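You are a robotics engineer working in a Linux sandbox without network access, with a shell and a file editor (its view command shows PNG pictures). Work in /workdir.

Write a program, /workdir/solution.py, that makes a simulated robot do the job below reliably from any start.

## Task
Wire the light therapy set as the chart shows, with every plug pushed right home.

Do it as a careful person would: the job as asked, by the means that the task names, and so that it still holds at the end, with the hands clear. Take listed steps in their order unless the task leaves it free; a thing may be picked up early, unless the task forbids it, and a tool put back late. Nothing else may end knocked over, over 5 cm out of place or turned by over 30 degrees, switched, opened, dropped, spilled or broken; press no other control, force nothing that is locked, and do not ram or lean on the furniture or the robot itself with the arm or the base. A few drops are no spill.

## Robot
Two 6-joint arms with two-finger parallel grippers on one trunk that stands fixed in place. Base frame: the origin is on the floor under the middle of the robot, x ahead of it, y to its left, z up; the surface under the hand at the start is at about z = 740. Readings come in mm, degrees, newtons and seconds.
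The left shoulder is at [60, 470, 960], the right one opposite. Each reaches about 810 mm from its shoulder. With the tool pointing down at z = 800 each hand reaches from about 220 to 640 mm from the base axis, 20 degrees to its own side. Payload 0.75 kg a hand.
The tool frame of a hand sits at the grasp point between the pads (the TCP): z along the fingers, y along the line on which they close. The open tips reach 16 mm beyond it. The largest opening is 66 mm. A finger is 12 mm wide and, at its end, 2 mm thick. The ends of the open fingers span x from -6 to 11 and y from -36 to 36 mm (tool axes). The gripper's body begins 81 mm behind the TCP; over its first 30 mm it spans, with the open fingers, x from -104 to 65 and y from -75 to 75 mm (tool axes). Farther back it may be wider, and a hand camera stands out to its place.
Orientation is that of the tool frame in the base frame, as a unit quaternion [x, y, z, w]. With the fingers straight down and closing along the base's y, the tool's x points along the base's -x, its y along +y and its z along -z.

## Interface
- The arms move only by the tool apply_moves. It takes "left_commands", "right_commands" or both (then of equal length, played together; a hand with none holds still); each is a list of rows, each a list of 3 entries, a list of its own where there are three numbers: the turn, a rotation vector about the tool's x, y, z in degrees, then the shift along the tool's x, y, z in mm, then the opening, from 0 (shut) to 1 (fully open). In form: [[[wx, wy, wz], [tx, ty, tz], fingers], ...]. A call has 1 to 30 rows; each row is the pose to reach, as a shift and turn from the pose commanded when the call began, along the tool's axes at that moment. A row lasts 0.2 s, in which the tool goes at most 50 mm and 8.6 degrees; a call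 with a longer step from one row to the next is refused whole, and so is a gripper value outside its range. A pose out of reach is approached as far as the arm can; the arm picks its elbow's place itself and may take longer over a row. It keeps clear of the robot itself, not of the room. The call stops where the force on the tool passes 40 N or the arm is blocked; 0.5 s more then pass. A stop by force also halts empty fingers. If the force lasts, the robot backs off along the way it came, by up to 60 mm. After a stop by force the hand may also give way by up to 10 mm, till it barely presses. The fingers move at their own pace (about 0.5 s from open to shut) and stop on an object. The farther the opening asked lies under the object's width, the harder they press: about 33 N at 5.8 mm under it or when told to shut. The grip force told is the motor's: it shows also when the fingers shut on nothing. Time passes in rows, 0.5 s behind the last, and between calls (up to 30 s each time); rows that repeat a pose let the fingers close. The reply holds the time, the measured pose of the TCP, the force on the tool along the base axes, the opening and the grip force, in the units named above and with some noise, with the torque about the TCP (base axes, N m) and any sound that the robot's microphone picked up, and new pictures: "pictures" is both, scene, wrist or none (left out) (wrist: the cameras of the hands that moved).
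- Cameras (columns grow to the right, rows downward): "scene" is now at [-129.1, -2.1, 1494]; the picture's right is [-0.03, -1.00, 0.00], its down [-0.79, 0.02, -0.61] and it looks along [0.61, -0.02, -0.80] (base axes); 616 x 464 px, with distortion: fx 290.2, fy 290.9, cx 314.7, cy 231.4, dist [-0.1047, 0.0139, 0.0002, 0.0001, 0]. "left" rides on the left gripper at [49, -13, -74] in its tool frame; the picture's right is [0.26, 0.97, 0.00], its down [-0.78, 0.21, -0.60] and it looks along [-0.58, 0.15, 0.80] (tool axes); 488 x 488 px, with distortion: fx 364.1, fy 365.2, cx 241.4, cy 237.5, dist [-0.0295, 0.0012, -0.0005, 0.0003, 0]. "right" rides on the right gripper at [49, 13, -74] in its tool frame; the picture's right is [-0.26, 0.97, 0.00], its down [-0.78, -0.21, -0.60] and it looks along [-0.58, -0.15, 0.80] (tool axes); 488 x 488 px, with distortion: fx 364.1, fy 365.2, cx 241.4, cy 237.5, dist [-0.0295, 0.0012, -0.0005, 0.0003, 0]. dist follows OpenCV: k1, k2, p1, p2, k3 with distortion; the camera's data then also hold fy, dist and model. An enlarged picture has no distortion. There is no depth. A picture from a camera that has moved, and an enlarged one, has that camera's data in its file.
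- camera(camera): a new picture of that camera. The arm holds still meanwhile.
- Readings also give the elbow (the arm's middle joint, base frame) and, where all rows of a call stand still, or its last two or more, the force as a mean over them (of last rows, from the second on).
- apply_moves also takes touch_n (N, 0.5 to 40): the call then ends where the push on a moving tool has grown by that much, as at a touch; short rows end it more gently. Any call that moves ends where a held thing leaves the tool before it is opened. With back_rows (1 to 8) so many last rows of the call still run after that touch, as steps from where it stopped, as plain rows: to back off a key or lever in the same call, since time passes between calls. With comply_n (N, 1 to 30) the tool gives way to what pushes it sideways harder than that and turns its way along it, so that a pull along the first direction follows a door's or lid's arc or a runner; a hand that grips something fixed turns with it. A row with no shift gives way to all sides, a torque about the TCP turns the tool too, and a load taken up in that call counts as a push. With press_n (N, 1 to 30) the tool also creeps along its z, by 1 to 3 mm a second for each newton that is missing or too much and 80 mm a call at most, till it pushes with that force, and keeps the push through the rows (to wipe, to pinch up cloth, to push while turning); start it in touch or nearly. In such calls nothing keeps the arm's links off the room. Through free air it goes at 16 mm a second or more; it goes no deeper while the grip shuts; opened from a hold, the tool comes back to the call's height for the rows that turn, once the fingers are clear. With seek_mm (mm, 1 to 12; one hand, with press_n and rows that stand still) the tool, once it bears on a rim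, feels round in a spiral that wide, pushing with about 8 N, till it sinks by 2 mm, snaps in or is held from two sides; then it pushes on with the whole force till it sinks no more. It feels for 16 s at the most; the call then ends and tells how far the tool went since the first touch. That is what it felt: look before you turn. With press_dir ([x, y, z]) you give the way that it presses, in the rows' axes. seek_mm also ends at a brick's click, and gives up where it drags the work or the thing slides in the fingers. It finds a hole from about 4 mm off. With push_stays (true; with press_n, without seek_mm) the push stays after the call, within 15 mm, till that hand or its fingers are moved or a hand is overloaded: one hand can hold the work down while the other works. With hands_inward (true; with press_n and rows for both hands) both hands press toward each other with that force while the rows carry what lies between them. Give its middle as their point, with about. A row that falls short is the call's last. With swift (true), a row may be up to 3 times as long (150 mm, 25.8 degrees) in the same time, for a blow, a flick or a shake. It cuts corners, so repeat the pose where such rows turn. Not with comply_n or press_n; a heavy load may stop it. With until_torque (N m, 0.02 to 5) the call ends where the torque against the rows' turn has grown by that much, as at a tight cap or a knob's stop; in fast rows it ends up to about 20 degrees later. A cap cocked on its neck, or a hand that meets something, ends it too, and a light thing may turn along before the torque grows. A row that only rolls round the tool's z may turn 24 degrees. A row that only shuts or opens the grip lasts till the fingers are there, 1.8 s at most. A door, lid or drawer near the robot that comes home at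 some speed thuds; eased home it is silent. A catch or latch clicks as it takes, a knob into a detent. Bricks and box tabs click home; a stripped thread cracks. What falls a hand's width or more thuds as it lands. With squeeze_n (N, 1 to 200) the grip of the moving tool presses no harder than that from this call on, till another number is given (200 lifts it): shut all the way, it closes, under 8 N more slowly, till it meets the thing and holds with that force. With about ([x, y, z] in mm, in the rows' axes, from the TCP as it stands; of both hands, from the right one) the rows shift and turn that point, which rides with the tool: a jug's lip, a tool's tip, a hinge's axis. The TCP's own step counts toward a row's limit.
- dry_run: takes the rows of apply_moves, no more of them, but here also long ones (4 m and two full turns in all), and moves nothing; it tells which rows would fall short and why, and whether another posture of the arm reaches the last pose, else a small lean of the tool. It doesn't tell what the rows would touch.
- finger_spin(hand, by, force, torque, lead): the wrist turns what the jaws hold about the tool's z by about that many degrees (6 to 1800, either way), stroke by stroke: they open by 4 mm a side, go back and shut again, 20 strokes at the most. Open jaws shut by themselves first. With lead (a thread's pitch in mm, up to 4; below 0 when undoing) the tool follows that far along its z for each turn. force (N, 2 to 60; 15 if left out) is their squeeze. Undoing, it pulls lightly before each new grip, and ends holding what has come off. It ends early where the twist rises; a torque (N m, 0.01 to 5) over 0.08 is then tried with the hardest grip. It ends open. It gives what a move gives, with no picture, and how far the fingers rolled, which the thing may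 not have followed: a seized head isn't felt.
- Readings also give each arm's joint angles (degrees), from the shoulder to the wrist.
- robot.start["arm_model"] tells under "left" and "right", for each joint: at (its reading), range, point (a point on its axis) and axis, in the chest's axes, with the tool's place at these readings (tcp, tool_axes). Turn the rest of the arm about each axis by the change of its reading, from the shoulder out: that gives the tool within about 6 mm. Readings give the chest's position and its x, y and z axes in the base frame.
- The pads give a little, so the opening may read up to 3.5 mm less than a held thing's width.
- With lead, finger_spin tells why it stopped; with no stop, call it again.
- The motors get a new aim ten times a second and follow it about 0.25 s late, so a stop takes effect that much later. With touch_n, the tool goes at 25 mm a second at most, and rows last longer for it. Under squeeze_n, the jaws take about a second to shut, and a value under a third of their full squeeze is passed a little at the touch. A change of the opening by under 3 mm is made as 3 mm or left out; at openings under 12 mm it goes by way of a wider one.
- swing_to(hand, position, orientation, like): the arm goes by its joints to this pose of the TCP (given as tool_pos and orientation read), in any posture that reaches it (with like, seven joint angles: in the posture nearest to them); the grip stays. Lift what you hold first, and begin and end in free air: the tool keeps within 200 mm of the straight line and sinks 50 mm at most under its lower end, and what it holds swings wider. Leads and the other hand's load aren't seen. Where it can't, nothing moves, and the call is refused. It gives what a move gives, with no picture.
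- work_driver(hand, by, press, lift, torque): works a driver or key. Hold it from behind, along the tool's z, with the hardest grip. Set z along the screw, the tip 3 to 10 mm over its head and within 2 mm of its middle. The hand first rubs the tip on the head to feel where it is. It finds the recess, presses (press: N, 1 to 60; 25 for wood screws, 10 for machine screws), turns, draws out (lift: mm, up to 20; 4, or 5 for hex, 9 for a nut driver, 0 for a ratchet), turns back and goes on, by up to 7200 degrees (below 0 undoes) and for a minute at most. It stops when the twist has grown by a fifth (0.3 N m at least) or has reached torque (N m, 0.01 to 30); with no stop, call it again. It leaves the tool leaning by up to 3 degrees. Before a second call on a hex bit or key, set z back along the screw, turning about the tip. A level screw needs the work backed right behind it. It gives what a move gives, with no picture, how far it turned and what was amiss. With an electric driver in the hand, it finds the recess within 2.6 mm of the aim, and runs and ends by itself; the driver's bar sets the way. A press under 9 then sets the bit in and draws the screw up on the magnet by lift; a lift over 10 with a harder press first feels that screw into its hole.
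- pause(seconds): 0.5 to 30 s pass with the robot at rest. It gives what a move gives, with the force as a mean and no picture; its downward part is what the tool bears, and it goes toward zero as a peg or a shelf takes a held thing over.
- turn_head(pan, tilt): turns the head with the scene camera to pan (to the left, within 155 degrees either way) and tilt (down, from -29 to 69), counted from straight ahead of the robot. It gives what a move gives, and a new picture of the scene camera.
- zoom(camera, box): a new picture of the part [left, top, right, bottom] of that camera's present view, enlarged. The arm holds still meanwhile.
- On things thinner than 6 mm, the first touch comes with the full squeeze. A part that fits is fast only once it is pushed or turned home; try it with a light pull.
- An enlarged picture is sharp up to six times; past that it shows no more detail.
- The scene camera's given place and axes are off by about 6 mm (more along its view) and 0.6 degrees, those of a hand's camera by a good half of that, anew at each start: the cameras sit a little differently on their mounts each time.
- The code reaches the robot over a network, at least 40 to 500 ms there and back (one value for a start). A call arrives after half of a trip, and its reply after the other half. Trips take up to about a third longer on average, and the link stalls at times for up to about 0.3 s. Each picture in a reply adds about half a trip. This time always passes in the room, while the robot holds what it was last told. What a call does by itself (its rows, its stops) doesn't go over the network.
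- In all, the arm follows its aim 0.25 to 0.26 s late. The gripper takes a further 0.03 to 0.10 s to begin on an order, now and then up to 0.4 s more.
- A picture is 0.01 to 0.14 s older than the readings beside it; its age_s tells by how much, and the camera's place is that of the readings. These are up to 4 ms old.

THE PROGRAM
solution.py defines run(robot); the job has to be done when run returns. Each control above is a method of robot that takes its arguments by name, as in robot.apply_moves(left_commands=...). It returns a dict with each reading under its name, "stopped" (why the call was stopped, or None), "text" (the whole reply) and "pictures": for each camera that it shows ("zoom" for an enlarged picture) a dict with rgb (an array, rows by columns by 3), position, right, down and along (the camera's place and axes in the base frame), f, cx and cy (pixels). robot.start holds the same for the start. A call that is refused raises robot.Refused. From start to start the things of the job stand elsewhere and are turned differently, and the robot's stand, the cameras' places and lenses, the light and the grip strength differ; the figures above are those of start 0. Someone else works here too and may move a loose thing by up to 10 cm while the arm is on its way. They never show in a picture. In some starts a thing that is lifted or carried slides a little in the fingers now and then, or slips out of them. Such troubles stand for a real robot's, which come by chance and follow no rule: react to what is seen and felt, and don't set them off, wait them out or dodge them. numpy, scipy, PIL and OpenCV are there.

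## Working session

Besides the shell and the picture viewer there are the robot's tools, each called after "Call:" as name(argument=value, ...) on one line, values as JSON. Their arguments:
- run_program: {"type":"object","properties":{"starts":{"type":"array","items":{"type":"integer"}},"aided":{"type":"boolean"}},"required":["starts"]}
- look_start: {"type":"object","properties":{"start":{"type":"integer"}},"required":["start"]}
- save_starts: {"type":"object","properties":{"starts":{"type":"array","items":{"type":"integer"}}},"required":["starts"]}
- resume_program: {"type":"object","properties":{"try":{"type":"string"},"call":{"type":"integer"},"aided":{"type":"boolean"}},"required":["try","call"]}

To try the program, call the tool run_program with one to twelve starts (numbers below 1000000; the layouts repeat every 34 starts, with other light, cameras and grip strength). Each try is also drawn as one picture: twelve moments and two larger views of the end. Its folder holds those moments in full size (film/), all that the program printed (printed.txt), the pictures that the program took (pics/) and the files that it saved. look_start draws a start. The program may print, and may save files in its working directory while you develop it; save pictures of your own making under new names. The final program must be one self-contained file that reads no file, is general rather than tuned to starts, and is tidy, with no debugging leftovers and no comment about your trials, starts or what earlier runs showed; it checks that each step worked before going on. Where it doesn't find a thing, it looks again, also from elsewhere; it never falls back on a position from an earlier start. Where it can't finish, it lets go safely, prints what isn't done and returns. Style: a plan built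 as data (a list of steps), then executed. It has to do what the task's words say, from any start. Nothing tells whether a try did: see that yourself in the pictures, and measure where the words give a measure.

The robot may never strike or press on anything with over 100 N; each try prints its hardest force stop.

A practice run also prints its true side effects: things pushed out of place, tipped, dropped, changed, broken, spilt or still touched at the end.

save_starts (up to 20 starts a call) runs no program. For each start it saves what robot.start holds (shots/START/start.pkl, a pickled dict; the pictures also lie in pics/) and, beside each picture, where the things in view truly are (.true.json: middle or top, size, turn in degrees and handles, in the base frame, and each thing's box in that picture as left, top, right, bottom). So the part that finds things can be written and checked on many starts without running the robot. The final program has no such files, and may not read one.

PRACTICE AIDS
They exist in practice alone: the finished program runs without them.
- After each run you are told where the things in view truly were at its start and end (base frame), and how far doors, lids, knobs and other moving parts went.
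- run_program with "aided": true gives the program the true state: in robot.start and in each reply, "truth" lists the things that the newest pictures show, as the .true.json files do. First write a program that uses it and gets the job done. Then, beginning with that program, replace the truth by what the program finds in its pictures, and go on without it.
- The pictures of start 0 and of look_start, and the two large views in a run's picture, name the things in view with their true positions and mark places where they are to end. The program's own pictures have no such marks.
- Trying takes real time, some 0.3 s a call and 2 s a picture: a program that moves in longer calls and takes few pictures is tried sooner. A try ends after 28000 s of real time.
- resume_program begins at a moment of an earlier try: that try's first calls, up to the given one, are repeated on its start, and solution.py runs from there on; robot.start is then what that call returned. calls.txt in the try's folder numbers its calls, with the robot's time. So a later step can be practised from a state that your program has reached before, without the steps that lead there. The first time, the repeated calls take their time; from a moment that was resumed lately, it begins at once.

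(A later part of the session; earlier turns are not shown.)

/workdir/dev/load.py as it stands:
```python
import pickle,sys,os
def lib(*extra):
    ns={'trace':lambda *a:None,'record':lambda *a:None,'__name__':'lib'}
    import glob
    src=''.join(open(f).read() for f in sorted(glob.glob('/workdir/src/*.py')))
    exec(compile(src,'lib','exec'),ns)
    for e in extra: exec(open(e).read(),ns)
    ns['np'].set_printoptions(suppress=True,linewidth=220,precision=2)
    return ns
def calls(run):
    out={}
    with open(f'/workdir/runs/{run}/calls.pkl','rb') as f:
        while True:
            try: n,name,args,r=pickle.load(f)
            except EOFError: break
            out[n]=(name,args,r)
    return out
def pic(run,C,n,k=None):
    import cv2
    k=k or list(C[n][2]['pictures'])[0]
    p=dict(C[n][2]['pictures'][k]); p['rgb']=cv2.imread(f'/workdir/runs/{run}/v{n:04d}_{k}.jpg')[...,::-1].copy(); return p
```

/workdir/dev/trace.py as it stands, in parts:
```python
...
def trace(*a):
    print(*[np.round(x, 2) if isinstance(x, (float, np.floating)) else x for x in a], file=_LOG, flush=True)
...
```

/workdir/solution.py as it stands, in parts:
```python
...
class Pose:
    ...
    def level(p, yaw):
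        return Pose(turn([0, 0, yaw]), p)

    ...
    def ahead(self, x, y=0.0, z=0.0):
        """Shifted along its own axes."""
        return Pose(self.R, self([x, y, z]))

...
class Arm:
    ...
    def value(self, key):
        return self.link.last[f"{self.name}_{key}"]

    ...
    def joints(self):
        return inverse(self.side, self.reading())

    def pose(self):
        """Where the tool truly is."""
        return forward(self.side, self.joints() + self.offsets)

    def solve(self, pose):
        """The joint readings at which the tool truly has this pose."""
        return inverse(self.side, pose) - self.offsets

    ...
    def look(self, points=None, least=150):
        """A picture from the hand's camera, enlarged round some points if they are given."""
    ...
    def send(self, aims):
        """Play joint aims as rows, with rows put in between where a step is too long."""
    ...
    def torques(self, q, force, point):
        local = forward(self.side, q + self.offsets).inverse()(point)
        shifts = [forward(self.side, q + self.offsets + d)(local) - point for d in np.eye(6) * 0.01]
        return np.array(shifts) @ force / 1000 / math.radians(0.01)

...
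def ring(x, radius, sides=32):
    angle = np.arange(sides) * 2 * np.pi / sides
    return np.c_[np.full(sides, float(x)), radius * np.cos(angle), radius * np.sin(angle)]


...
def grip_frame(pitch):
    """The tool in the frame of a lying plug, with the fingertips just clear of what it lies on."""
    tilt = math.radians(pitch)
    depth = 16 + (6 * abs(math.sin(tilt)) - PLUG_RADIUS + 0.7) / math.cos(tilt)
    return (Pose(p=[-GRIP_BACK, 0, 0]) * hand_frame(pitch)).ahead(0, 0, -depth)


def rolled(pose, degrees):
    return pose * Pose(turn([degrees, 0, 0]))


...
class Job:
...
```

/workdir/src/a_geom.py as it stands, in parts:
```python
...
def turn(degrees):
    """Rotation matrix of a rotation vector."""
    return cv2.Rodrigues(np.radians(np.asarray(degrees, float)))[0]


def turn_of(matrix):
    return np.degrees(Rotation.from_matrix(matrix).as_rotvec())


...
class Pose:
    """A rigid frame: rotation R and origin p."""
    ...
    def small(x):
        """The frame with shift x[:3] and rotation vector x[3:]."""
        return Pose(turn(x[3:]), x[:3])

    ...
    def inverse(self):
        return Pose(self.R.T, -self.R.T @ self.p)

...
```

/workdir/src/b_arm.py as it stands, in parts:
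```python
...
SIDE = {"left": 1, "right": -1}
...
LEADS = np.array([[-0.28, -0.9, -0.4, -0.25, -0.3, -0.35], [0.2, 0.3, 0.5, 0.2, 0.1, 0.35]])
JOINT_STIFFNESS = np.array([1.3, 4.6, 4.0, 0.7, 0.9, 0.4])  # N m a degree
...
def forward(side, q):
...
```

```bash
cd /workdir && cat > dev/t18.py <<'EOF'
exec(open('/workdir/dev/dv.py').read())
run=sys.argv[1]; C=calls(run)
def jac(side,q):
    P=forward(side,q); J=[]
    for d in np.eye(6)*0.01:
        Q=forward(side,q+d); J.append(np.r_[(Q.p-P.p)/1000, np.radians(turn_of(Q.R@P.R.T))]/np.radians(0.01))
    return np.array(J).T
st=pickle.load(open('/workdir/shots/12/start.pkl','rb'))
cmd={n:Pose(Rotation.from_quat(st[n+'_orientation']).as_matrix(),st[n+'_tool_pos']) for n in SIDE}
AIM={}
for n in sorted(C):
    nm,a,r=C[n]
    for k in SIDE:
        if k+'_commands' in a:
            w,t,_=a[k+'_commands'][-1]; cmd[k]=cmd[k]*Pose(turn(w),t)
    AIM[n]=dict(cmd)
for spec in sys.argv[2:]:
    name,a,b,yaw=spec.split(','); side=SIDE[name]; ax=turn([0,0,float(yaw)])
    print(spec)
    for n in range(int(a),int(b)+1):
        r=C[n][2]
        if name+'_tool_pos' not in r: continue
        P=Pose(Rotation.from_quat(r[name+'_orientation']).as_matrix(),r[name+'_tool_pos']); q=inverse(side,P)
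        J=jac(side,q); d=inverse(side,AIM[n][name])-q-LEADS.mean(0); tau=d*JOINT_STIFFNESS
        tip=P([0,0,10])-P.p
        Jp=J[:3]+np.cross(J[3:].T,tip/1000).T
        fr=np.hypot((LEADS[1]-LEADS[0])/2,0.2)*JOINT_STIFFNESS
        F=np.linalg.lstsq((Jp.T@ax)/fr[:,None],tau/fr,rcond=None)[0]
        if n==int(a): print('levers',(Jp.T@ax).T.round(2), q)
        print(n,(ax.T@P.p).round(1),'d',d.round(2),'F',F.round(1))
EOF
python3 dev/t18.py 013_start12 left,68,93,0 left,120,137,20 left,240,260,19 right,165,180,0 right,404,414,4
```

```text
left,68,93,0
levers [[-0.4  -0.12 -0.22 -0.12 -0.06  0.  ]
 [-0.43  0.14  0.26 -0.05  0.2   0.  ]
 [ 0.   -0.59 -0.32 -0.06 -0.04  0.  ]] [ 50.16  48.14  73.11 -31.29  43.44  66.5 ]
68 [488.4  68.  784.1] d [-0.09  0.74 -0.57 -0.65  0.31  0.21] F [-0.7  1.4  4. ]
69 [491.9  67.2 784.2] d [-0.32  0.7  -0.64 -0.07  0.29 -0.18] F [ 0.1  1.  -0.2]
70 [498.3  68.5 784.4] d [-0.3   0.49 -0.24 -0.13 -0.27 -0.17] F [ 2.2 -1.  -2.1]
71 [499.1  66.9 783.9] d [-0.47  0.53 -0.36 -0.5  -0.74 -0.24] F [ 4.4 -2.5 -2.1]
72 [499.2  67.  783.8] d [-1.34 -1.    0.48 -1.14 -1.11  0.02] F [ 6.8 -2.2  0.5]
74 [490.1  67.4 781.4] d [ 0.36 -1.26  0.86 -0.65 -0.23  0.93] F [-1.1  0.1  6.4]
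75 [495.2  67.2 787.3] d [-0.22 -1.17  0.15 -0.22 -0.17  0.12] F [0.2 0.2 3.2]
76 [496.9  68.1 784.8] d [-0.29  0.67 -0.19 -0.41 -0.35  0.16] F [ 2.6 -1.2 -1.3]
77 [498.8  67.9 783.6] d [-0.36  0.63 -0.37 -0.51 -0.03  0.07] F [1.3 0.2 0.8]
78 [500.   68.4 785.1] d [-1.14 -0.17 -0.45 -1.05 -0.58  0.51] F [ 4.6 -0.7  2.2]
79 [500.2  68.3 784.9] d [-0.35  0.71 -0.27 -0.3  -0.27 -0.16] F [ 2.4 -1.  -1.8]
80 [500.5  68.1 784.6] d [-0.8   0.55 -0.21 -0.87 -0.82  0.08] F [ 5.5 -2.3 -1.5]
81 [500.4  67.8 784.4] d [-1.3   0.33 -0.32 -1.05 -0.96  0.1 ] F [ 7.1 -2.4 -1.6]
82 [500.4  68.  784.4] d [-1.73 -0.42 -0.15 -1.3  -1.17  0.31] F [ 8.3 -2.4 -0.3]
83 [500.4  67.8 784.4] d [-2.19 -0.5  -0.18 -1.51 -1.35  0.47] F [10.1 -2.7 -0.9]
84 [502.2  68.4 783.9] d [-2.47 -0.87 -0.17 -1.36 -0.87 -0.05] F [ 8.6 -0.7  0.3]
85 [502.2  68.4 783.9] d [-2.61  0.57 -1.28 -0.97 -0.35 -0.26] F [ 7.9  0.3 -2.5]
86 [502.4  68.4 784. ] d [-3.08  0.36 -0.98 -1.34 -0.98 -0.18] F [11.4 -1.5 -4.1]
87 [502.5  68.5 784. ] d [-3.48  0.32 -1.05 -1.79 -1.38  0.11] F [13.9 -2.4 -3.9]
88 [502.9  68.4 784.1] d [-3.87  0.28 -1.14 -2.13 -1.48  0.65] F [15.1 -2.3 -3.1]
89 [503.5  68.3 784.3] d [-4.37  0.18 -1.11 -2.18 -1.5   0.46] F [16.3 -2.1 -4.2]
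90 [507.   69.1 783.8] d [-4.51 -0.01 -1.11 -2.34 -1.44  0.05] F [16.3 -1.5 -2.7]
91 [512.1  70.3 784.1] d [-4.38  0.02 -1.21 -1.98 -1.05 -0.07] F [14.4 -0.3 -2.8]
92 [523.5  73.8 783.8] d [-3.64 -0.36 -0.54 -2.36 -1.01  0.77] F [11.7  0.3  1.9]
93 [524.9  74.2 784. ] d [ 0.17 -0.29  0.34 -0.17  0.09  0.36] F [-1.1  0.6  2.1]
left,120,137,20
levers [[-0.27 -0.13 -0.3  -0.09 -0.06  0.  ]
 [-0.36  0.13  0.29 -0.03  0.2  -0.  ]
 [-0.   -0.44 -0.25 -0.04 -0.02  0.  ]] [ 24.06  27.6  112.2  -34.2   28.6   69.09]
120 [569.8 154.8 783.7] d [-0.53  0.54 -0.3  -1.41  0.1   0.35] F [2.5 1.2 6.7]
121 [572.1 154.  782.8] d [-0.52  0.56 -0.48 -0.85  0.33  0.15] F [1.1 1.8 4.5]
122 [579.6 154.3 784.2] d [-0.47  0.57 -0.43 -1.39  0.46  0.34] F [0.5 2.6 9.3]
123 [580.  153.9 783.2] d [-0.76  0.6  -0.72 -0.11  0.46 -0.57] F [ 1.   1.9 -0.5]
124 [580.8 153.8 783.8] d [-1.07  0.2  -0.67 -1.8   0.09  0.65] F [ 3.6  2.3 10.3]
125 [581.3 154.  783.6] d [-0.53  0.52 -0.39 -1.71 -0.04  0.87] F [3.  1.1 8.4]
126 [581.5 154.3 783.4] d [-1.01 -0.09 -0.4  -1.98 -0.33  0.56] F [5.2 1.  9.9]
127 [581.6 154.  783.4] d [-1.36 -0.36 -0.52 -1.77 -0.26  0.52] F [5.6 1.5 9.2]
128 [582.  154.3 783.1] d [-1.47 -0.18 -0.95 -1.33 -0.12  0.07] F [5.2 1.8 7.1]
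129 [582.8 155.2 782.9] d [-1.8   0.06 -1.2  -1.71 -0.15  0.17] F [7.  2.  7.5]
130 [583.7 155.1 782.5] d [-1.9   0.16 -1.2  -1.89 -0.22  0.49] F [7.5 2.1 7.7]
131 [585.9 154.9 783.2] d [-1.78 -0.31 -1.05 -2.73 -0.62  1.24] F [ 8.7  1.3 13.9]
132 [586.1 154.9 782.5] d [-2.38  0.18 -1.49 -1.4  -0.37 -0.4 ] F [9.7 1.5 1.9]
133 [588.2 157.1 782.7] d [-2.24 -0.29 -1.55 -1.97 -0.45  0.24] F [9.  2.  9.2]
134 [589.1 157.1 782.5] d [-1.77  0.28 -1.74 -2.26 -0.5   0.2 ] F [ 8.5  1.2 10.5]
135 [595.1 158.2 783. ] d [-1.51  0.02 -1.43 -1.53 -0.3  -0.07] F [6.2 1.4 8. ]
136 [601.6 158.1 784. ] d [-1.5   0.13 -1.42 -1.52 -0.34 -0.04] F [6.3 1.3 7.1]
137 [601.1 159.  783.3] d [-0.11 -0.04 -0.3  -1.28  0.27  0.92] F [-1.   2.1 11.7]
left,240,260,19
levers [[-0.41 -0.08 -0.16 -0.12  0.03 -0.  ]
 [-0.29  0.17  0.35  0.02  0.21  0.  ]
 [-0.   -0.5  -0.27 -0.07  0.01 -0.  ]] [ 46.55  37.27  96.12 -43.65  40.19  93.68]
240 [495.4  11.7 783.5] d [-0.43  0.62 -0.42 -0.16  0.07 -0.73] F [ 1.5 -0.1 -1.2]
241 [499.1  12.6 784.5] d [-0.39  0.63 -0.2  -0.33 -0.05 -0.35] F [ 1.9 -0.6 -1.1]
242 [504.   13.1 784.2] d [-0.32  0.68 -0.29 -0.41 -0.03 -0.34] F [ 1.7 -0.6 -0.2]
243 [506.3  13.5 784. ] d [-0.37  0.77 -0.54 -0.21  0.18 -0.45] F [ 1.1  0.3 -0.2]
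244 [510.3  13.5 784. ] d [-0.46  0.77 -0.59 -0.14  0.16 -0.45] F [ 1.4  0.2 -1. ]
245 [513.5  13.2 783.8] d [-0.49  0.8  -0.66 -0.35  0.31 -0.35] F [1.2 0.8 1. ]
246 [514.   13.3 783.8] d [-0.79  0.88 -0.81 -0.42  0.   -0.53] F [ 3.1 -0.6 -1.3]
247 [514.5  13.2 783.8] d [-0.96  0.59 -0.34 -1.11 -0.32  0.75] F [ 4.9 -2.   0.4]
248 [515.4  13.  784. ] d [-1.33  0.11 -0.38 -1.42 -0.08  0.33] F [ 5.2 -0.9  3.5]
249 [517.2  13.6 783.7] d [-1.72  0.55 -0.63 -1.39  0.06  0.01] F [ 6.1 -0.5  1.9]
250 [517.7  13.4 783.7] d [-1.88  0.6  -0.75 -1.25  0.07  0.54] F [ 6.5 -0.5  0.5]
251 [520.3  13.6 783.9] d [-2.15  0.46 -0.6  -1.44  0.01  0.31] F [ 7.5 -0.6  0.5]
252 [520.7  13.6 783.9] d [-2.4   0.64 -1.05 -0.89  0.16 -0.83] F [ 7.5 -0.  -2.7]
253 [521.1  13.6 783.8] d [-2.9   0.5  -0.92 -1.35 -0.13 -0.49] F [10.1 -1.3 -3.2]
254 [521.3  13.7 783.9] d [-3.28  0.37 -0.98 -2.04 -0.23  0.17] F [11.9 -1.8 -0.6]
255 [522.5  13.5 783.8] d [-3.7   0.4  -1.   -2.17 -0.14  0.37] F [13.  -1.5 -1. ]
256 [522.6  13.6 783.8] d [-3.8   0.5  -1.2  -1.91 -0.02 -0.5 ] F [12.8 -1.  -2.2]
257 [523.5  13.6 784.1] d [-4.2   0.38 -1.   -2.42 -0.29  0.13] F [15.  -2.1 -2. ]
258 [534.8  17.4 785.3] d [-3.38  0.17 -0.6  -2.69 -0.11  1.18] F [12.  -1.   3.6]
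259 [547.5  20.4 785.4] d [-3.07  0.39 -1.23 -1.68  0.22  0.01] F [9.4 0.6 1.2]
260 [547.5  20.2 785.3] d [-0.19  0.02  0.29 -0.39 -0.02 -0.  ] F [ 0.9 -0.1  1. ]
right,165,180,0
levers [[-0.49 -0.12 -0.19 -0.09 -0.05  0.  ]
 [ 0.44 -0.15 -0.25  0.04 -0.18  0.  ]
 [ 0.   -0.66 -0.38 -0.04 -0.1   0.  ]] [ 52.04  54.42  63.83 -23.81  30.29  85.75]
165 [492.9  18.7 780.7] d [-0.21  0.3   0.03 -0.38 -0.37  0.17] F [ 2.6  2.1 -1.5]
166 [498.6  17.9 782.1] d [-0.12  0.37  0.15 -0.76 -0.66  0.57] F [ 3.5  3.1 -1.2]
167 [500.5  18.5 781.7] d [-0.26  0.43 -0.17 -0.25 -0.51 -0.1 ] F [ 3.7  3.2 -2.9]
168 [505.3  17.9 781.3] d [-0.21  0.39 -0.25 -0.05 -0.01 -0.16] F [ 1.2  0.7 -1.5]
169 [507.4  19.  781. ] d [-0.49  0.3   0.05 -0.31 -0.71 -0.25] F [ 5.1  4.  -3.7]
170 [508.1  19.9 780.1] d [-0.68  0.11  0.36 -0.32 -1.44 -0.24] F [ 9.   7.8 -6.5]
171 [508.4  19.2 780. ] d [-0.96 -1.03  0.69 -1.24 -0.75  0.95] F [ 2.6 -0.4  5.2]
172 [508.5  19.2 780. ] d [-1.63 -1.07  0.61 -1.07 -0.71  0.39] F [ 4.2 -0.4  3.7]
173 [508.8  18.8 779.8] d [-2.23 -1.11  0.54 -1.17 -0.81  0.33] F [ 5.9 -0.2  3.1]
174 [509.2  18.8 779.8] d [-2.8  -1.1   0.21 -1.44 -0.67  0.9 ] F [ 5.9 -1.8  5. ]
175 [513.9  16.7 781.9] d [-3.05 -1.2   0.3  -1.83 -0.85  1.02] F [ 6.7 -1.9  6.1]
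176 [516.2  16.5 781.7] d [-3.33  0.26 -0.57 -0.66 -0.45 -0.4 ] F [ 9.8  1.3 -4.1]
177 [518.4  16.6 781.5] d [-3.41  0.09 -0.21 -0.53 -0.91 -0.5 ] F [12.4  4.  -6.8]
178 [523.2  16.3 781.5] d [-3.17 -0.06 -0.06 -0.67 -0.66 -0.42] F [10.1  2.  -4.3]
179 [525.6  16.4 781.7] d [-3.34 -0.02  0.1  -1.09 -1.18  0.06] F [12.6  3.9 -5. ]
180 [525.   16.7 782.4] d [ 0.01 -0.33  0.8  -0.53 -1.32  0.42] F [ 5.9  5.8 -2.7]
right,404,414,4
levers [[-0.09 -0.18 -0.41  0.02 -0.2   0.  ]
 [ 0.46 -0.02 -0.04  0.09  0.06  0.  ]
 [ 0.   -0.47 -0.27  0.03 -0.04  0.  ]] [  9.89  29.78 107.42  25.91  27.32  -7.9 ]
404 [ 485.6 -385.4  784. ] d [-0.12  0.55 -0.58 -1.46 -0.2   1.04] F [  3.   -0.8 -11.6]
405 [ 491.7 -386.1  783.9] d [-0.4   0.4  -0.48 -1.78 -0.14  1.47] F [  2.4  -1.9 -11.8]
406 [ 491.8 -385.7  784.2] d [ 0.17  0.68 -0.77 -1.   -0.49  0.57] F [  4.8   0.6 -11. ]
407 [ 496.4 -385.1  784.2] d [-0.5   0.17 -0.76 -1.11 -0.71  0.35] F [ 4.3 -1.3 -7.3]
408 [ 497.1 -385.4  784.3] d [-0.1   0.58 -0.64 -1.41 -0.4   0.8 ] F [  4.2  -0.5 -12.2]
409 [ 498.6 -385.2  784.5] d [-0.28  0.48 -0.85 -1.31 -1.04  0.8 ] F [  7.2  -0.4 -12.9]
410 [ 498.4 -385.3  784.4] d [ 0.21  0.59 -0.88 -1.27 -0.84  0.64] F [  6.9   0.8 -13.7]
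411 [ 499.5 -385.1  784.6] d [-0.48  0.45 -0.99 -0.92 -1.57  0.29] F [  9.5  -0.2 -11.5]
412 [ 501.2 -385.7  784.1] d [ 0.11  0.37 -1.3  -2.24 -1.19  1.49] F [  9.2   0.2 -18.4]
413 [ 503.3 -385.5  784.2] d [-0.27  0.3  -1.01 -1.4  -1.08  1.08] F [  7.2  -0.5 -11.6]
414 [ 503.3 -385.6  784.3] d [-0.01 -0.16 -0.25 -0.89 -0.4   0.72] F [ 2.7 -0.3 -5.8]
```

View /workdir/runs/013_start12/film/06_198s.png

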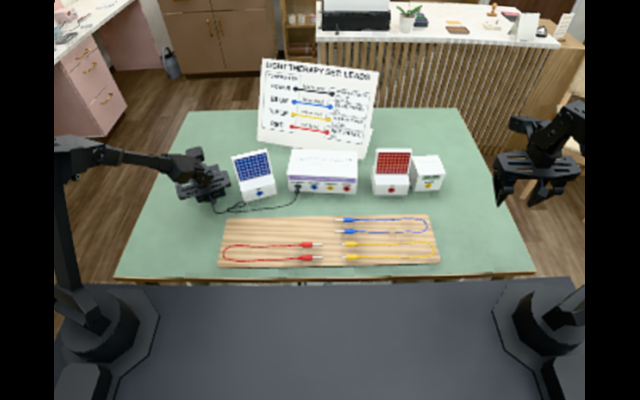

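```bash
cd /workdir && ls runs/013_start12 | grep -v "^v0\|^s0" ; grep -n "^    \[" runs/013_start12/trace.txt | sed -n '10p;20p' | cut -c1-250; grep "^survey" runs/013_start12/trace.txt | head -5; python3 - <<'EOF'
import json
t=json.load(open('/workdir/shots/12/pics/000_scene.true.json'))
print(type(t))
for x in (t if isinstance(t,list) else t.get('things',t)): print(x)
EOF
```

```text
calls.pkl
calls.txt
film
film.png
pics
printed.txt
solution.py
trace.txt
39:    [ 2.25  0.64 -0.1  -6.15 -0.81  0.76 -1.05 -1.46 -2.01  0.04 -0.1   0.01  2.21 -0.91  0.66  0.    0.    0.  ] 2.7
survey controller (array([526.09,   4.8 , 740.  ]), 1.1, np.float64(0.87))
survey blue panel (array([509.76, 207.11, 740.  ]), 20.1, np.float64(0.64))
survey red panel (array([ 523.49, -207.14,  740.  ]), -0.8, np.float64(0.68))
survey timer (array([ 545.31, -332.09,  740.  ]), 3.9, np.float64(0.76))
survey power pack (array([505.12, 363.8 , 740.  ]), 20.9, np.float64(0.72))
<class 'dict'>
{'name': 'red lead', 'centre': [314.0, 183.0, 752.0], 'corners': [[301.0, 282.0, 751.0], [293.0, 71.0, 756.0], [335.0, 72.0, 756.0], [329.0, 280.0, 751.0]], 'top_z': 756.0, 'box': [239, 290, 327, 319]}
{'name': 'red plug', 'centre': [294.0, 39.0, 756.0], 'size': [15.0, 15.0, 68.0], 'yaw': -55.0, 'tilt': 90, 'foot_top_z': [749.0, 764.0], 'box': [324, 315, 353, 323]}
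{'name': 'red plug', 'centre': [335.0, 40.0, 756.0], 'size': [15.0, 15.0, 68.0], 'yaw': -5.0, 'tilt': 90, 'foot_top_z': [749.0, 764.0], 'box': [326, 300, 355, 308]}
{'name': 'yellow lead', 'centre': [316.0, -204.0, 752.0], 'corners': [[294.0, -93.0, 756.0], [302.0, -301.0, 751.0], [333.0, -301.0, 751.0], [336.0, -92.0, 756.0]], 'top_z': 756.0, 'box': [396, 309, 488, 342]}
{'name': 'yellow plug', 'centre': [294.0, -69.0, 756.0], 'size': [15.0, 15.0, 52.0], 'yaw': -174.0, 'tilt': 90, 'foot_top_z': [749.0, 764.0], 'box': [373, 322, 397, 330]}
{'name': 'yellow plug', 'centre': [336.0, -68.0, 756.0], 'size': [15.0, 15.0, 52.0], 'yaw': -166.0, 'tilt': 90, 'foot_top_z': [749.0, 764.0], 'box': [374, 306, 397, 315]}
{'name': 'black lead', 'centre': [398.0, 184.0, 752.0], 'corners': [[380.0, 282.0, 751.0], [377.0, 72.0, 756.0], [419.0, 72.0, 756.0], [414.0, 283.0, 751.0]], 'top_z': 756.0, 'box': [247, 264, 332, 289]}
{'name': 'black plug', 'centre': [377.0, 50.0, 756.0], 'size': [15.0, 15.0, 48.0], 'yaw': -30.0, 'tilt': 90, 'foot_top_z': [749.0, 764.0], 'box': [329, 286, 348, 293]}
{'name': 'black plug', 'centre': [419.0, 51.0, 756.0], 'size': [15.0, 15.0, 48.0], 'yaw': -92.0, 'tilt': 90, 'foot_top_z': [749.0, 764.0], 'box': [331, 272, 349, 279]}
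{'name': 'blue lead', 'centre': [400.0, -204.0, 752.0], 'corners': [[379.0, -92.0, 756.0], [382.0, -298.0, 751.0], [416.0, -300.0, 751.0], [420.0, -92.0, 756.0]], 'top_z': 756.0, 'box': [397, 281, 483, 312]}
{'name': 'blue plug', 'centre': [378.0, -60.0, 756.0], 'size': [15.0, 15.0, 68.0], 'yaw': -5.0, 'tilt': 90, 'foot_top_z': [749.0, 764.0], 'box': [369, 292, 397, 300]}
{'name': 'blue plug', 'centre': [420.0, -60.0, 756.0], 'size': [15.0, 15.0, 68.0], 'yaw': -172.0, 'tilt': 90, 'foot_top_z': [749.0, 764.0], 'box': [370, 278, 397, 286]}
{'name': 'lead board', 'centre': [357.0, -10.0, 744.0], 'size': [620.0, 170.0, 9.0], 'yaw': -90.0, 'tilt': 0, 'foot_top_z': [740.0, 749.0], 'box': [230, 259, 495, 354]}
{'name': 'blue light panel', 'centre': [560.0, 218.0, 813.0], 'size': [110.0, 85.0, 146.0], 'yaw': -71.0, 'tilt': 0, 'foot_top_z': [740.0, 886.0], 'box': [265, 187, 310, 245]}
{'name': 'red light panel', 'centre': [567.0, -214.0, 813.0], 'size': [110.0, 85.0, 146.0], 'yaw': -91.0, 'tilt': 0, 'foot_top_z': [740.0, 886.0], 'box': [421, 203, 473, 263]}
{'name': 'light controller', 'centre': [590.0, 0.0, 782.0], 'size': [220.0, 120.0, 85.0], 'yaw': -90.0, 'tilt': 0, 'foot_top_z': [740.0, 825.0], 'box': [324, 196, 408, 253]}
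```

```bash
cd /workdir && sed -n '118,126p' runs/013_start12/calls.txt | cut -c1-160; grep -n "^    \[" runs/013_start12/trace.txt | cut -c1-120 | sed -n '7,20p'; grep -n "#121\|#122 \|#123 " -B1 runs/013_start12/trace.txt | cut -c1-220; cat dev/build.sh
```

```text
118 182.8 s zoom
119 184.2 s apply_moves
120 185.4 s apply_moves
121 186.6 s apply_moves
122 187.7 s apply_moves
123 188.8 s apply_moves
124 190.0 s apply_moves
125 191.2 s apply_moves
126 192.3 s apply_moves
28:    [-1.63 -0.13  0.22  4.28 -0.18 -1.11  1.09 -2.48 -0.37  0.    0.09  0.02  6.41 -6.85 -0.65  0.    0.    0.  ] 7.6
31:    [-1.67 -0.12  0.2   4.28 -0.16 -1.11  1.27 -2.47 -0.53  0.01  0.07  0.02  6.57 -6.48 -0.6  11.36 -5.22 -0.84] 9.4
34:    [-1.69 -0.13  0.21  4.3  -0.16 -1.14  1.44 -2.41 -0.51  0.03  0.07  0.02  6.58 -6.26 -0.6  11.18 -5.41 -0.85] 10.
39:    [ 2.25  0.64 -0.1  -6.15 -0.81  0.76 -1.05 -1.46 -2.01  0.04 -0.1   0.01  2.21 -0.91  0.66  0.    0.    0.  ] 2.7
42:    [ 2.39  0.95 -0.58 -6.26 -0.75  1.51 -0.82 -1.6  -2.29  0.24  0.18  0.03  1.63 -0.67  0.18  0.    0.    0.  ] 4.0
45:    [ 2.3   0.62 -0.06 -6.08 -0.87  1.28 -0.85 -1.81 -2.44  0.22  0.09  0.02  0.41 -1.85  0.21  0.    0.    0.  ] 5.2
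48:    [ 2.37  0.46  0.13 -6.08 -0.88  1.5  -0.47 -1.64 -2.34  0.34  0.15  0.03 -0.66 -2.69  0.06  0.    0.    0.  ] 6.3
51:    [ 2.42  0.6  -0.06 -6.13 -0.83  1.66 -0.47 -1.47 -2.36  0.37  0.07  0.03 -0.22 -1.99 -0.08  0.    0.    0.  ] 8.3
54:    [ 2.44  0.57 -0.03 -6.11 -0.82  1.7  -0.32 -1.35 -2.31  0.42  0.04  0.03 -0.36 -2.1  -0.11  0.    0.    0.  ] 9.0
57:    [ 2.46  0.6  -0.04 -6.12 -0.8   1.78 -0.29 -1.31 -2.35  0.43 -0.01  0.03 -0.41 -2.01 -0.19  0.    0.    0.  ] 10.
60:    [ 2.56  0.65 -0.12 -6.12 -0.79  1.74 -0.01 -1.26 -2.57  0.43 -0.04  0.03 -1.32 -0.93 -0.07 -4.55 -3.71  0.28] 16.
63:    [ 2.56  0.65 -0.13 -6.08 -0.81  1.75 -0.06 -1.03 -2.77  0.5  -0.05  0.03 -1.26 -0.74 -0.13 -3.96 -3.73  0.34] 23.
66:    [ 2.57  0.6  -0.09 -6.03 -0.77  1.78  0.26 -1.15 -2.78  0.52 -0.11  0.03 -1.67 -1.16 -0.2  -4.44 -3.4   0.21] 32.
223-      leads [-0.56  0.26 -0.43 -0.87  0.23  0.15] miss [-0.01 -0.   -0.15 -0.85  0.13 -0.15] [-1.  1. -1.  1. -1. -1.]
224:#121 at -3 tip [-5.    0.03 -1.28] tilt [ 0.74 -0.43] F [-5.    5.23  2.73] [('black plug', [487, 351, 771]), ('power pack', [563, 379, 771])]
225-      leads [-0.51  0.27 -0.38 -1.42  0.36  0.34] miss [0.05 0.01 0.01 0.15 0.07 0.14] [-1.  1. -1. -1.  1. -1.]
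226:#122 poke 2 tip [ 2.63 -0.02  0.32] tilt [-0.23  0.11] F [-6.7   5.53  1.93] [('black plug', [494, 354, 772]), ('power pack', [563, 379, 771])]
227-      leads [-0.8   0.3  -0.67 -0.14  0.36 -0.57] miss [-0.24  0.04 -0.28  0.31  0.07 -0.76] [-1.  1. -1.  1.  1. -1.]
228:#123 poke 5 tip [ 2.98 -0.17 -0.75] tilt [ 0.22 -0.02] F [-6.78  5.03  2.33] [('black plug', [495, 354, 771]), ('power pack', [563, 379, 771])]
cd /workdir && cat src/*.py dev/trace.py "$@" > solution.py && python3 -m pyflakes solution.py 2>/dev/null; python3 -c "import ast;ast.parse(open('/workdir/solution.py').read())"
```

```bash
cd /workdir && cat > dev/t19.py <<'EOF'
exec(open('/workdir/dev/dv.py').read())
run=sys.argv[1]; C=calls(run)
st=pickle.load(open('/workdir/shots/12/start.pkl','rb'))
rd=lambda r,n:Pose(Rotation.from_quat(r[n+'_orientation']).as_matrix(),r[n+'_tool_pos'])
cmd={n:rd(st,n) for n in SIDE}; c0=dict(cmd); prev={n:inverse(SIDE[n],cmd[n]) for n in SIDE}
tr=open(f'/workdir/runs/{run}/trace.txt').read().split('\n')
contact=set(int(l.split()[0][1:]) for l in tr if l.startswith('#') and (' F=' in l or 'poke' in l or 'relax' in l))
D={n:[] for n in SIDE}
for n in sorted(C):
    nm,a,r=C[n]
    for k in SIDE:
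        if k+'_commands' in a:
            rows=a[k+'_commands']; P=[cmd[k]]+[cmd[k]*Pose(turn(w),t) for w,t,_ in rows]; cmd[k]=P[-1]
            Q=np.array([inverse(SIDE[k],p) for p in P]); q=inverse(SIDE[k],rd(r,k))
            way=np.zeros(6)
            for i in range(1,len(Q)): way=np.clip(way+(Q[i]-Q[i-1])/np.array([.3,.6,.5,.3,.3,.3]),-1,1)
            moved=q-prev[k]; prev[k]=q
            if n not in contact and n-1 not in contact and n-2 not in contact and rd(r,k).p[2]>778 and abs(moved).max()>.3: D[k].append((n,cmd[k],q,way,moved))
for k in SIDE:
    s=SIDE[k]; d=D[k]; print(k,len(d),'start',st[k+'_orientation'],st[k+'_tool_pos'])
    def grav(q):
        a=np.radians(q); P=forward(s,q)
        dz=lambda f:np.array([(f(q+e)-f(q))/0.01 for e in np.eye(6)*.01])
        return dz(lambda q:forward(s,q)([0,0,-100])[2])/5
    G=np.array([grav(x[2]) for x in d]); W=np.array([x[3] for x in d]); ok=(abs(W)>.99)&(abs(np.array([x[4] for x in d]))>.3)
    def res(x,ret=False):
        T=Pose(p=c0[k].p)*Pose.small(x[:6])*Pose(p=-c0[k].p)
        dd=np.array([inverse(s,T*c)-q for _,c,q,_,_ in d])
        e=dd-W*x[6:12]-G*x[12:18]-W*abs(G)*x[18:24]
        if ret: return e
        return np.r_[e[ok],x[12:]*.1]
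    f=least_squares(res,np.zeros(24),loss='soft_l1',f_scale=.2); e=res(f.x,True)
    print('T',f.x[:6],'\nfric',f.x[6:12],'\ngrav',f.x[12:18],'\nloadfric',f.x[18:24],'\nG mean',G.mean(0),G.std(0))
    print('rms',[round(e[ok[:,j],j].std(),2) for j in range(6)],ok.sum(0))
    print('start cmd R',turn_of((Pose.small(f.x[:6]).R@c0[k].R)@np.diag([-1,1,-1]).T))
    print('corr\n',np.corrcoef(e[ok.all(1)].T))
    for (n,c,q,w,m),ee in list(zip(d,e))[40:60]: print(n,q.round(0),w.round(1),ee)
EOF
python3 dev/t19.py 013_start12
```

```text
left 84 start [0.002, 1.0, 0.009, -0.008] [326.5, 134.8, 986.9]
T [-0.05 -0.98  9.73 -1.08 -0.91  0.01] 
fric [ 0.27 -0.2  -0.14  0.18  0.15  0.37] 
grav [0.   0.84 0.38 1.54 1.25 0.  ] 
loadfric [ 0.    0.55  0.63 -0.05  0.26  0.  ] 
G mean [ 0.   -1.64 -0.95 -0.06 -0.03  0.  ] [0.   0.38 0.12 0.06 0.06 0.  ]
rms [np.float64(0.17), np.float64(0.19), np.float64(0.32), np.float64(0.31), np.float64(0.23), np.float64(0.37)] [65 73 75 65 75 72]
start cmd R [-0.05  0.01 -0.22]
corr
 [[ 1.    0.09  0.21 -0.36 -0.01  0.5 ]
 [ 0.09  1.   -0.64  0.07  0.14  0.  ]
 [ 0.21 -0.64  1.   -0.31 -0.64  0.3 ]
 [-0.36  0.07 -0.31  1.    0.16 -0.87]
 [-0.01  0.14 -0.64  0.16  1.   -0.24]
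 [ 0.5   0.    0.3  -0.87 -0.24  1.  ]]
143 [ 27. -29. 119.  -5.  90.  27.] [ 1. -1. -1.  1.  1. -1.] [-0.11 -0.13  0.05  0.12  0.06 -0.01]
189 [ 60.  44.  67.  -5.  70. 151.] [ 1.  1. -1.  1.  1.  1.] [ 0.07 -0.14 -0.04 -0.33  0.08  0.16]
191 [ 59.  48.  66.  -5.  66. 149.] [-1.   1.  -1.   0.5 -1.  -1. ] [ 0.04 -0.1   0.27 -0.05 -0.18 -0.13]
198 [ 60.  48.  64.  -5.  70. 149.] [-0.7 -1.  -1.  -0.5  1.  -0.9] [ 0.24 -0.01  0.2   0.13 -0.11  0.16]
199 [ 27. -29. 119.  -3.  90.  26.] [-1. -1. -1.  1.  1. -1.] [-0.2   0.28 -0.3  -0.02 -0.08 -0.13]
202 [ 60.  44.  66.  -6.  70. 150.] [ 1.  1. -1. -1.  1.  1.] [-0.06 -0.22  0.3   0.17 -0.   -0.06]
204 [ 59.  49.  66.  -5.  66. 149.] [-1.  1.  1.  1. -1. -1.] [-0.01 -0.28  0.34 -0.03 -0.15 -0.03]
206 [ 59.  50.  65.  -6.  66. 149.] [ 1.  1. -1. -1.  1.  1.] [-0.11 -0.01  0.09  0.06 -0.02 -0.  ]
212 [ 59.  48.  63.  -5.  71. 149.] [-0.2 -1.  -1.  -0.5  1.  -0.4] [ 0.14 -0.32  0.5   0.17 -0.4  -0.14]
213 [ 50.  33.  91.  -4.  56. 110.] [-1. -1.  1.  1. -1. -1.] [ 0.05  0.06 -0.23  0.08  0.25 -0.23]
214 [ 50.  37.  91.  -5.  52. 110.] [ 0.1  1.   0.9 -1.  -1.  -0.6] [-0.2  -0.05  0.18 -0.05 -0.09  0.  ]
217 [ 50.  32.  91.  -4.  57. 111.] [ 0.4 -1.  -1.  -0.7  1.   0.8] [-0.1   0.1  -0.15  0.01 -0.02 -0.16]
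218 [ 50.  27.  89.  -4.  64. 111.] [ 0.1 -1.  -1.   0.   1.   0.8] [ 0.05  0.29 -0.25 -0.    0.18  0.05]
219 [ 27. -29. 120.  -4.  89.  26.] [-1. -1. -1. -1.  1. -1.] [-0.2  -0.12 -0.27  0.34  0.34 -0.11]
222 [ 46.  30.  95. -22.  49.  77.] [ 1.  1. -1. -1. -1.  1.] [ 0.05  0.19 -0.41  0.27  0.25 -0.06]
224 [ 63.  41.  76. -26.  78. 132.] [ 1.  1. -1. -1.  1.  1.] [-0.2   0.25 -0.44  0.32  0.15 -0.23]
226 [ 61.  46.  77. -26.  74. 135.] [-1.  1.  1. -1. -1.  1.] [ 0.1  -0.07 -0.29  0.27 -0.11 -0.17]
228 [ 61.  46.  77. -26.  72. 135.] [-1. -0.  1.  1. -1.  0.] [ 0.04  0.59  0.38  0.12 -0.27 -0.01]
232 [ 60.  43.  78. -26.  76. 133.] [ 0.1 -1.  -1.   1.   1.  -1. ] [ 0.07 -0.15 -0.08  0.02  0.    0.17]
233 [ 52.  30. 101. -40.  45.  95.] [-1. -1.  1. -1. -1. -1.] [ 0.07 -0.03  0.17 -0.28  0.03  0.19]
right 63 start [-0.002, 1.0, -0.009, -0.008] [320.2, -147.9, 1045.5]
T [ 0.64 -0.09  9.96  1.09 -1.05 -0.05] 
fric [ 0.34 -0.16  0.35  0.08  0.18  0.21] 
grav [ 0.    0.79  0.66  2.63 -0.44  0.  ] 
loadfric [-0.    0.52  0.11  0.04 -0.34  0.  ] 
G mean [-0.   -1.67 -0.98  0.01 -0.08  0.  ] [0.   0.37 0.12 0.07 0.07 0.  ]
rms [np.float64(0.16), np.float64(0.18), np.float64(0.29), np.float64(0.31), np.float64(0.29), np.float64(0.38)] [43 54 56 57 52 60]
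start cmd R [ 0.05 -0.13  0.18]
corr
 [[ 1.   -0.22 -0.   -0.54  0.24  0.69]
 [-0.22  1.   -0.57  0.2   0.11 -0.32]
 [-0.   -0.57  1.    0.01 -0.69  0.06]
 [-0.54  0.2   0.01  1.   -0.13 -0.84]
 [ 0.24  0.11 -0.69 -0.13  1.    0.21]
 [ 0.69 -0.32  0.06 -0.84  0.21  1.  ]]
350 [45. 51. 69. -4. 27. 62.] [-1.  1. -1.  1.  1. -1.] [-0.03  0.09 -0.23  0.35 -0.06 -0.69]
352 [45. 52. 67. -4. 28. 60.] [-1.  1. -1.  1.  1. -1.] [-0.21 -0.03  0.05  0.59 -0.26 -0.77]
353 [44. 53. 66. -3. 29. 59.] [-1.  1. -1.  1.  1. -1.] [-0.23 -0.07  0.33  0.81 -0.52 -0.9 ]
354 [44. 53. 65. -1. 29. 57.] [-1.   0.7 -1.   1.   0.9 -1. ] [ 0.01  0.12  0.26 -0.17 -0.31  0.18]
360 [44. 53. 65. -2. 29. 58.] [-1.  1. -1.  1.  1. -1.] [-0.06  0.08 -0.41 -0.05  0.2  -0.02]
380 [43. 45. 71.  0. 31. 55.] [ 0.3 -1.   1.  -0.7 -0.9  1. ] [ 0.13  0.    0.06 -0.13 -0.09 -0.08]
381 [43. 41. 69.  1. 37. 54.] [-1. -1. -1.  1.  1. -1.] [ 0.38  0.13 -0.23  0.31  0.25 -0.73]
382 [ 22. -31. 120.   6.  90.  23.] [-1. -1.  1.  1.  1. -1.] [-0.24  0.02 -0.06  0.05 -0.08 -0.4 ]
385 [ 18.  18. 115.  -1.  33.  20.] [-1.  1. -1. -1. -1. -1.] [-0.05 -0.09  0.21 -0.05 -0.47 -0.19]
387 [ 58.  28.  96.  22.  49. -69.] [ 1.  1. -1.  1.  1. -1.] [ 0.06 -0.2   0.15 -0.26 -0.09  0.2 ]
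389 [ 60.  34.  96.  22.  42. -64.] [ 1.   1.  -0.5  1.  -1.   1. ] [ 0.03 -0.03 -0.08 -0.25 -0.    0.44]
391 [ 61.  36.  93.  17.  44. -59.] [ 1.  1. -1. -1.  1.  1.] [ 0.    0.19 -0.03 -0.38 -0.01  0.11]
395 [ 61.  33.  92.  17.  48. -58.] [ 0.9 -1.  -1.  -1.   1.   1. ] [-0.21 -0.16 -0.05 -0.58  0.05  0.53]
396 [ 11.  18. 119.  26.  29.  -7.] [-1.  1. -1. -1. -1.  1.] [-0.12  0.21 -0.1   0.17 -0.03 -0.32]
397 [ 11.  24. 116.  31.  25. -11.] [-1.  1. -1.  1. -1. -1.] [-0.06 -0.06 -0.04 -0.45 -0.03  0.1 ]
399 [ 10.  27. 113.  29.  25. -10.] [-0.8  1.  -1.  -1.  -1.   1. ] [-0.06 -0.08  0.09 -0.21 -0.23  0.11]
400 [ 10.  27. 112.  28.  25.  -8.] [-0.5  1.  -1.  -1.   1.   1. ] [-0.25  0.15 -0.24  0.24  0.08 -0.26]
402 [ 10.  29. 110.  27.  26.  -8.] [-0.9  1.  -1.  -1.   1.   0.9] [-0.17  0.05 -0.13  0.12  0.02 -0.59]
403 [ 10.  29. 108.  27.  27.  -9.] [-0.5  1.  -1.  -1.   1.  -1. ] [-0.19  0.07 -0.1  -0.22 -0.14  0.01]
404 [ 10.  30. 107.  26.  27.  -8.] [ 1.   0.8 -1.  -1.   1.   1. ] [-0.38  0.13 -0.13  0.01 -0.12 -0.06]
```

```bash
cd /workdir
cat > dev/rebuild.py <<'EOF'
"""python3 dev/rebuild.py run call exp.py : builds solution.py for a resumed experiment (old aim chain of run 013)."""
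exec(open('/workdir/dev/dv.py').read())
import subprocess
run,N,exp=sys.argv[1],int(sys.argv[2]),sys.argv[3]; C=calls(run)
st=pickle.load(open('/workdir/shots/12/start.pkl','rb'))
rd=lambda r,n:Pose(Rotation.from_quat(r[n+'_orientation']).as_matrix(),r[n+'_tool_pos'])
cmd={n:Pose(np.diag([-1.,1,-1]),rd(st,n).p+[0,0,9.8]) for n in SIDE}; op={n:66. for n in SIDE}
for n in range(1,N+1):
    for k in SIDE:
        if k+'_commands' in C[n][1]:
            w,t,o=C[n][1][k+'_commands'][-1]; cmd[k]=cmd[k]*Pose(turn(w),t); op[k]=o*66
S={k:dict(aim=inverse(SIDE[k],cmd[k]).tolist(),opening=op[k]) for k in SIDE}
S['left'].update(offsets=[-1.69,-0.13,0.21,4.3,-0.16,-1.14],mount=[1.44,-2.41,-0.51,0.03,0.07,0.02])
S['right'].update(offsets=[2.57,0.6,-0.09,-6.03,-0.77,1.78],mount=[0.26,-1.15,-2.78,0.52,-0.11,0.03])
open('/workdir/dev/_state.py','w').write(f'''
STATE={S!r}
def restore(robot):
    start=robot.start
    pics={{k:robot.camera(camera=k)["pictures"][k] for k in SIDE}}
    start["pictures"]=pics
    job=Job(robot)
    for arm in job.arms:
        for k,v in STATE[arm.name].items(): setattr(arm,k,np.array(v) if isinstance(v,list) else v)
    return job
''')
subprocess.run(['sh','/workdir/dev/build.sh','dev/_state.py',exp])
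EOF
cat > dev/exp2.py <<'EOF'

SAG=np.array([0,2.86,1.8,6,2,0]); FRIC=np.array([.3,0,.45,.17,.17,.3]); LOADF=np.array([0,1.5,0,0,0,0])
def levers(arm,q):
    z=lambda q:forward(arm.side,q)([0,0,-100])[2]
    return np.array([z(q+d)-z(q) for d in np.eye(6)*.01])/1000/math.radians(.01)
def lead(arm,q,way):
    L=levers(arm,q); return SAG*L+way*(FRIC+LOADF*abs(L))
def run(robot):
    job=restore(robot); arm=job.arms[0]; link=job.link
    held=Pose(grip_frame(20).inverse().R,[-14.3,0.3,16.2]); pin=10
    P=arm.pose()*held
    S=Pose.level(P([pin,0,0]),P.yaw).ahead(-2.98,0.17,0.75)
    def tip(): return (S.inverse()*arm.pose()*held)([pin,0,0])
    def tool(d,roll=0,y=0,z=0): return rolled(S.ahead(d-pin,y,z),roll)*held.inverse()
    def show(tag):
        P=S.inverse()*arm.pose()*held; q=arm.joints()
        trace(f"#{_N[0]}",tag,"tip",tip(),"rot",turn_of(P.R),"d",arm.aim-q-lead(arm,q,0),"F",S.R.T@arm.value("wrist_force"),tr(link,"power pack",S.p,"black"))
    def press(F,rolls=(0,),adv=1.0,hold=2):
        d=tip()[0]; q=arm.joints(); aims=[]; prev=None
        for r in rolls:
            g=arm.solve(tool(d+adv,r)); base=prev if prev is not None else arm.solve(tool(d-2,now[0]))
            way=np.clip((g-base)/0.1,-1,1); prev=g
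            aims.append(g+lead(arm,g,way)+arm.torques(g,S.R@F,S.p)/JOINT_STIFFNESS)
        now[0]=rolls[-1]
        arm.send(aims+aims[-1:]*hold)
    now=[0]
    show("start")
    for f in (1,2.5,4,4):
        press([f,0,0]); show(f"F={f}")
    for k in range(3):
        for a,b in ((0,16),(16,-16),(-16,0)):
            press([4,0,0],np.linspace(a,b,abs(b-a)//4+1)[1:],hold=0); show(f"twist {b}")
    press([0,0,0],adv=0); show("relax")
    arm.look(S(ring(0,25)))
    for fz in (-5,-10,-15):
        for fx in np.arange(2,7-fz,2.):
            d=tip()[0]
            press([fx,0,fz]); show(f"F={fx},{fz}")
            if tip()[0]-d>3 or link.snaps: break
        arm.look(S(ring(0,25)))
        if link.snaps: break
    press([0,0,0],adv=0); show("relax")
EOF
python3 dev/rebuild.py 013_start12 123 dev/exp2.py && tail -50 solution.py | head -14
```

```text
def restore(robot):
    start=robot.start
    pics={k:robot.camera(camera=k)["pictures"][k] for k in SIDE}
    start["pictures"]=pics
    job=Job(robot)
    for arm in job.arms:
        for k,v in STATE[arm.name].items(): setattr(arm,k,np.array(v) if isinstance(v,list) else v)
    return job

SAG=np.array([0,2.86,1.8,6,2,0]); FRIC=np.array([.3,0,.45,.17,.17,.3]); LOADF=np.array([0,1.5,0,0,0,0])
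def levers(arm,q):
    z=lambda q:forward(arm.side,q)([0,0,-100])[2]
    return np.array([z(q+d)-z(q) for d in np.eye(6)*.01])/1000/math.radians(.01)
def lead(arm,q,way):
```

Call:
resume_program(try="013_start12", call=123, aided=true)

```text
start 12: the program ran to its end; ended at 248 s after 44 calls; force stops 0; side effects: glow black lead b is still touched; picture: runs/014_start12/film.png
truly, at the start (base frame, mm): red lead middle [314.0, 183.0, 752.0]; red plug middle [294.0, 39.0, 756.0], turned -55.0 degrees; red plug middle [335.0, 40.0, 756.0], turned -5.0 degrees; yellow lead middle [316.0, -204.0, 752.0]; yellow plug middle [294.0, -69.0, 756.0], turned -174.0 degrees; yellow plug middle [336.0, -68.0, 756.0], turned -166.0 degrees; black lead middle [398.0, 184.0, 752.0]; black plug middle [377.0, 50.0, 756.0], turned -30.0 degrees; black plug middle [419.0, 51.0, 756.0], turned -92.0 degrees; blue lead middle [400.0, -204.0, 752.0]; blue plug middle [378.0, -60.0, 756.0], turned -5.0 degrees; blue plug middle [420.0, -60.0, 756.0], turned -172.0 degrees; lead board middle [357.0, -10.0, 744.0], turned -90.0 degrees; blue light panel middle [560.0, 218.0, 813.0], turned -71.0 degrees; red light panel middle [567.0, -214.0, 813.0], turned -91.0 degrees; light controller middle [590.0, 0.0, 782.0], turned -90.0 degrees
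truly, at the end (base frame, mm): red lead middle [314.0, 183.0, 752.0]; red plug middle [294.0, 39.0, 756.0], turned -71.0 degrees; red plug middle [336.0, 40.0, 756.0], turned -12.0 degrees; yellow lead middle [317.0, -204.0, 752.0]; yellow plug middle [294.0, -69.0, 756.0], turned -169.0 degrees; yellow plug middle [336.0, -69.0, 756.0], turned -162.0 degrees; black lead middle [471.0, 237.0, 758.0]; black plug middle [532.0, 86.0, 770.0], turned -59.0 degrees; black plug middle [503.0, 357.0, 768.0], turned -19.0 degrees; blue lead middle [400.0, -204.0, 752.0]; blue plug middle [378.0, -60.0, 756.0], turned -9.0 degrees; blue plug middle [420.0, -60.0, 756.0], turned -166.0 degrees; power pack middle [565.0, 380.0, 771.0], turned -70.0 degrees; blue light panel middle [560.0, 218.0, 813.0], turned -71.0 degrees; light controller middle [600.0, 1.0, 782.0], turned -95.0 degrees; lead board middle [357.0, -10.0, 744.0], turned -90.0 degrees
```

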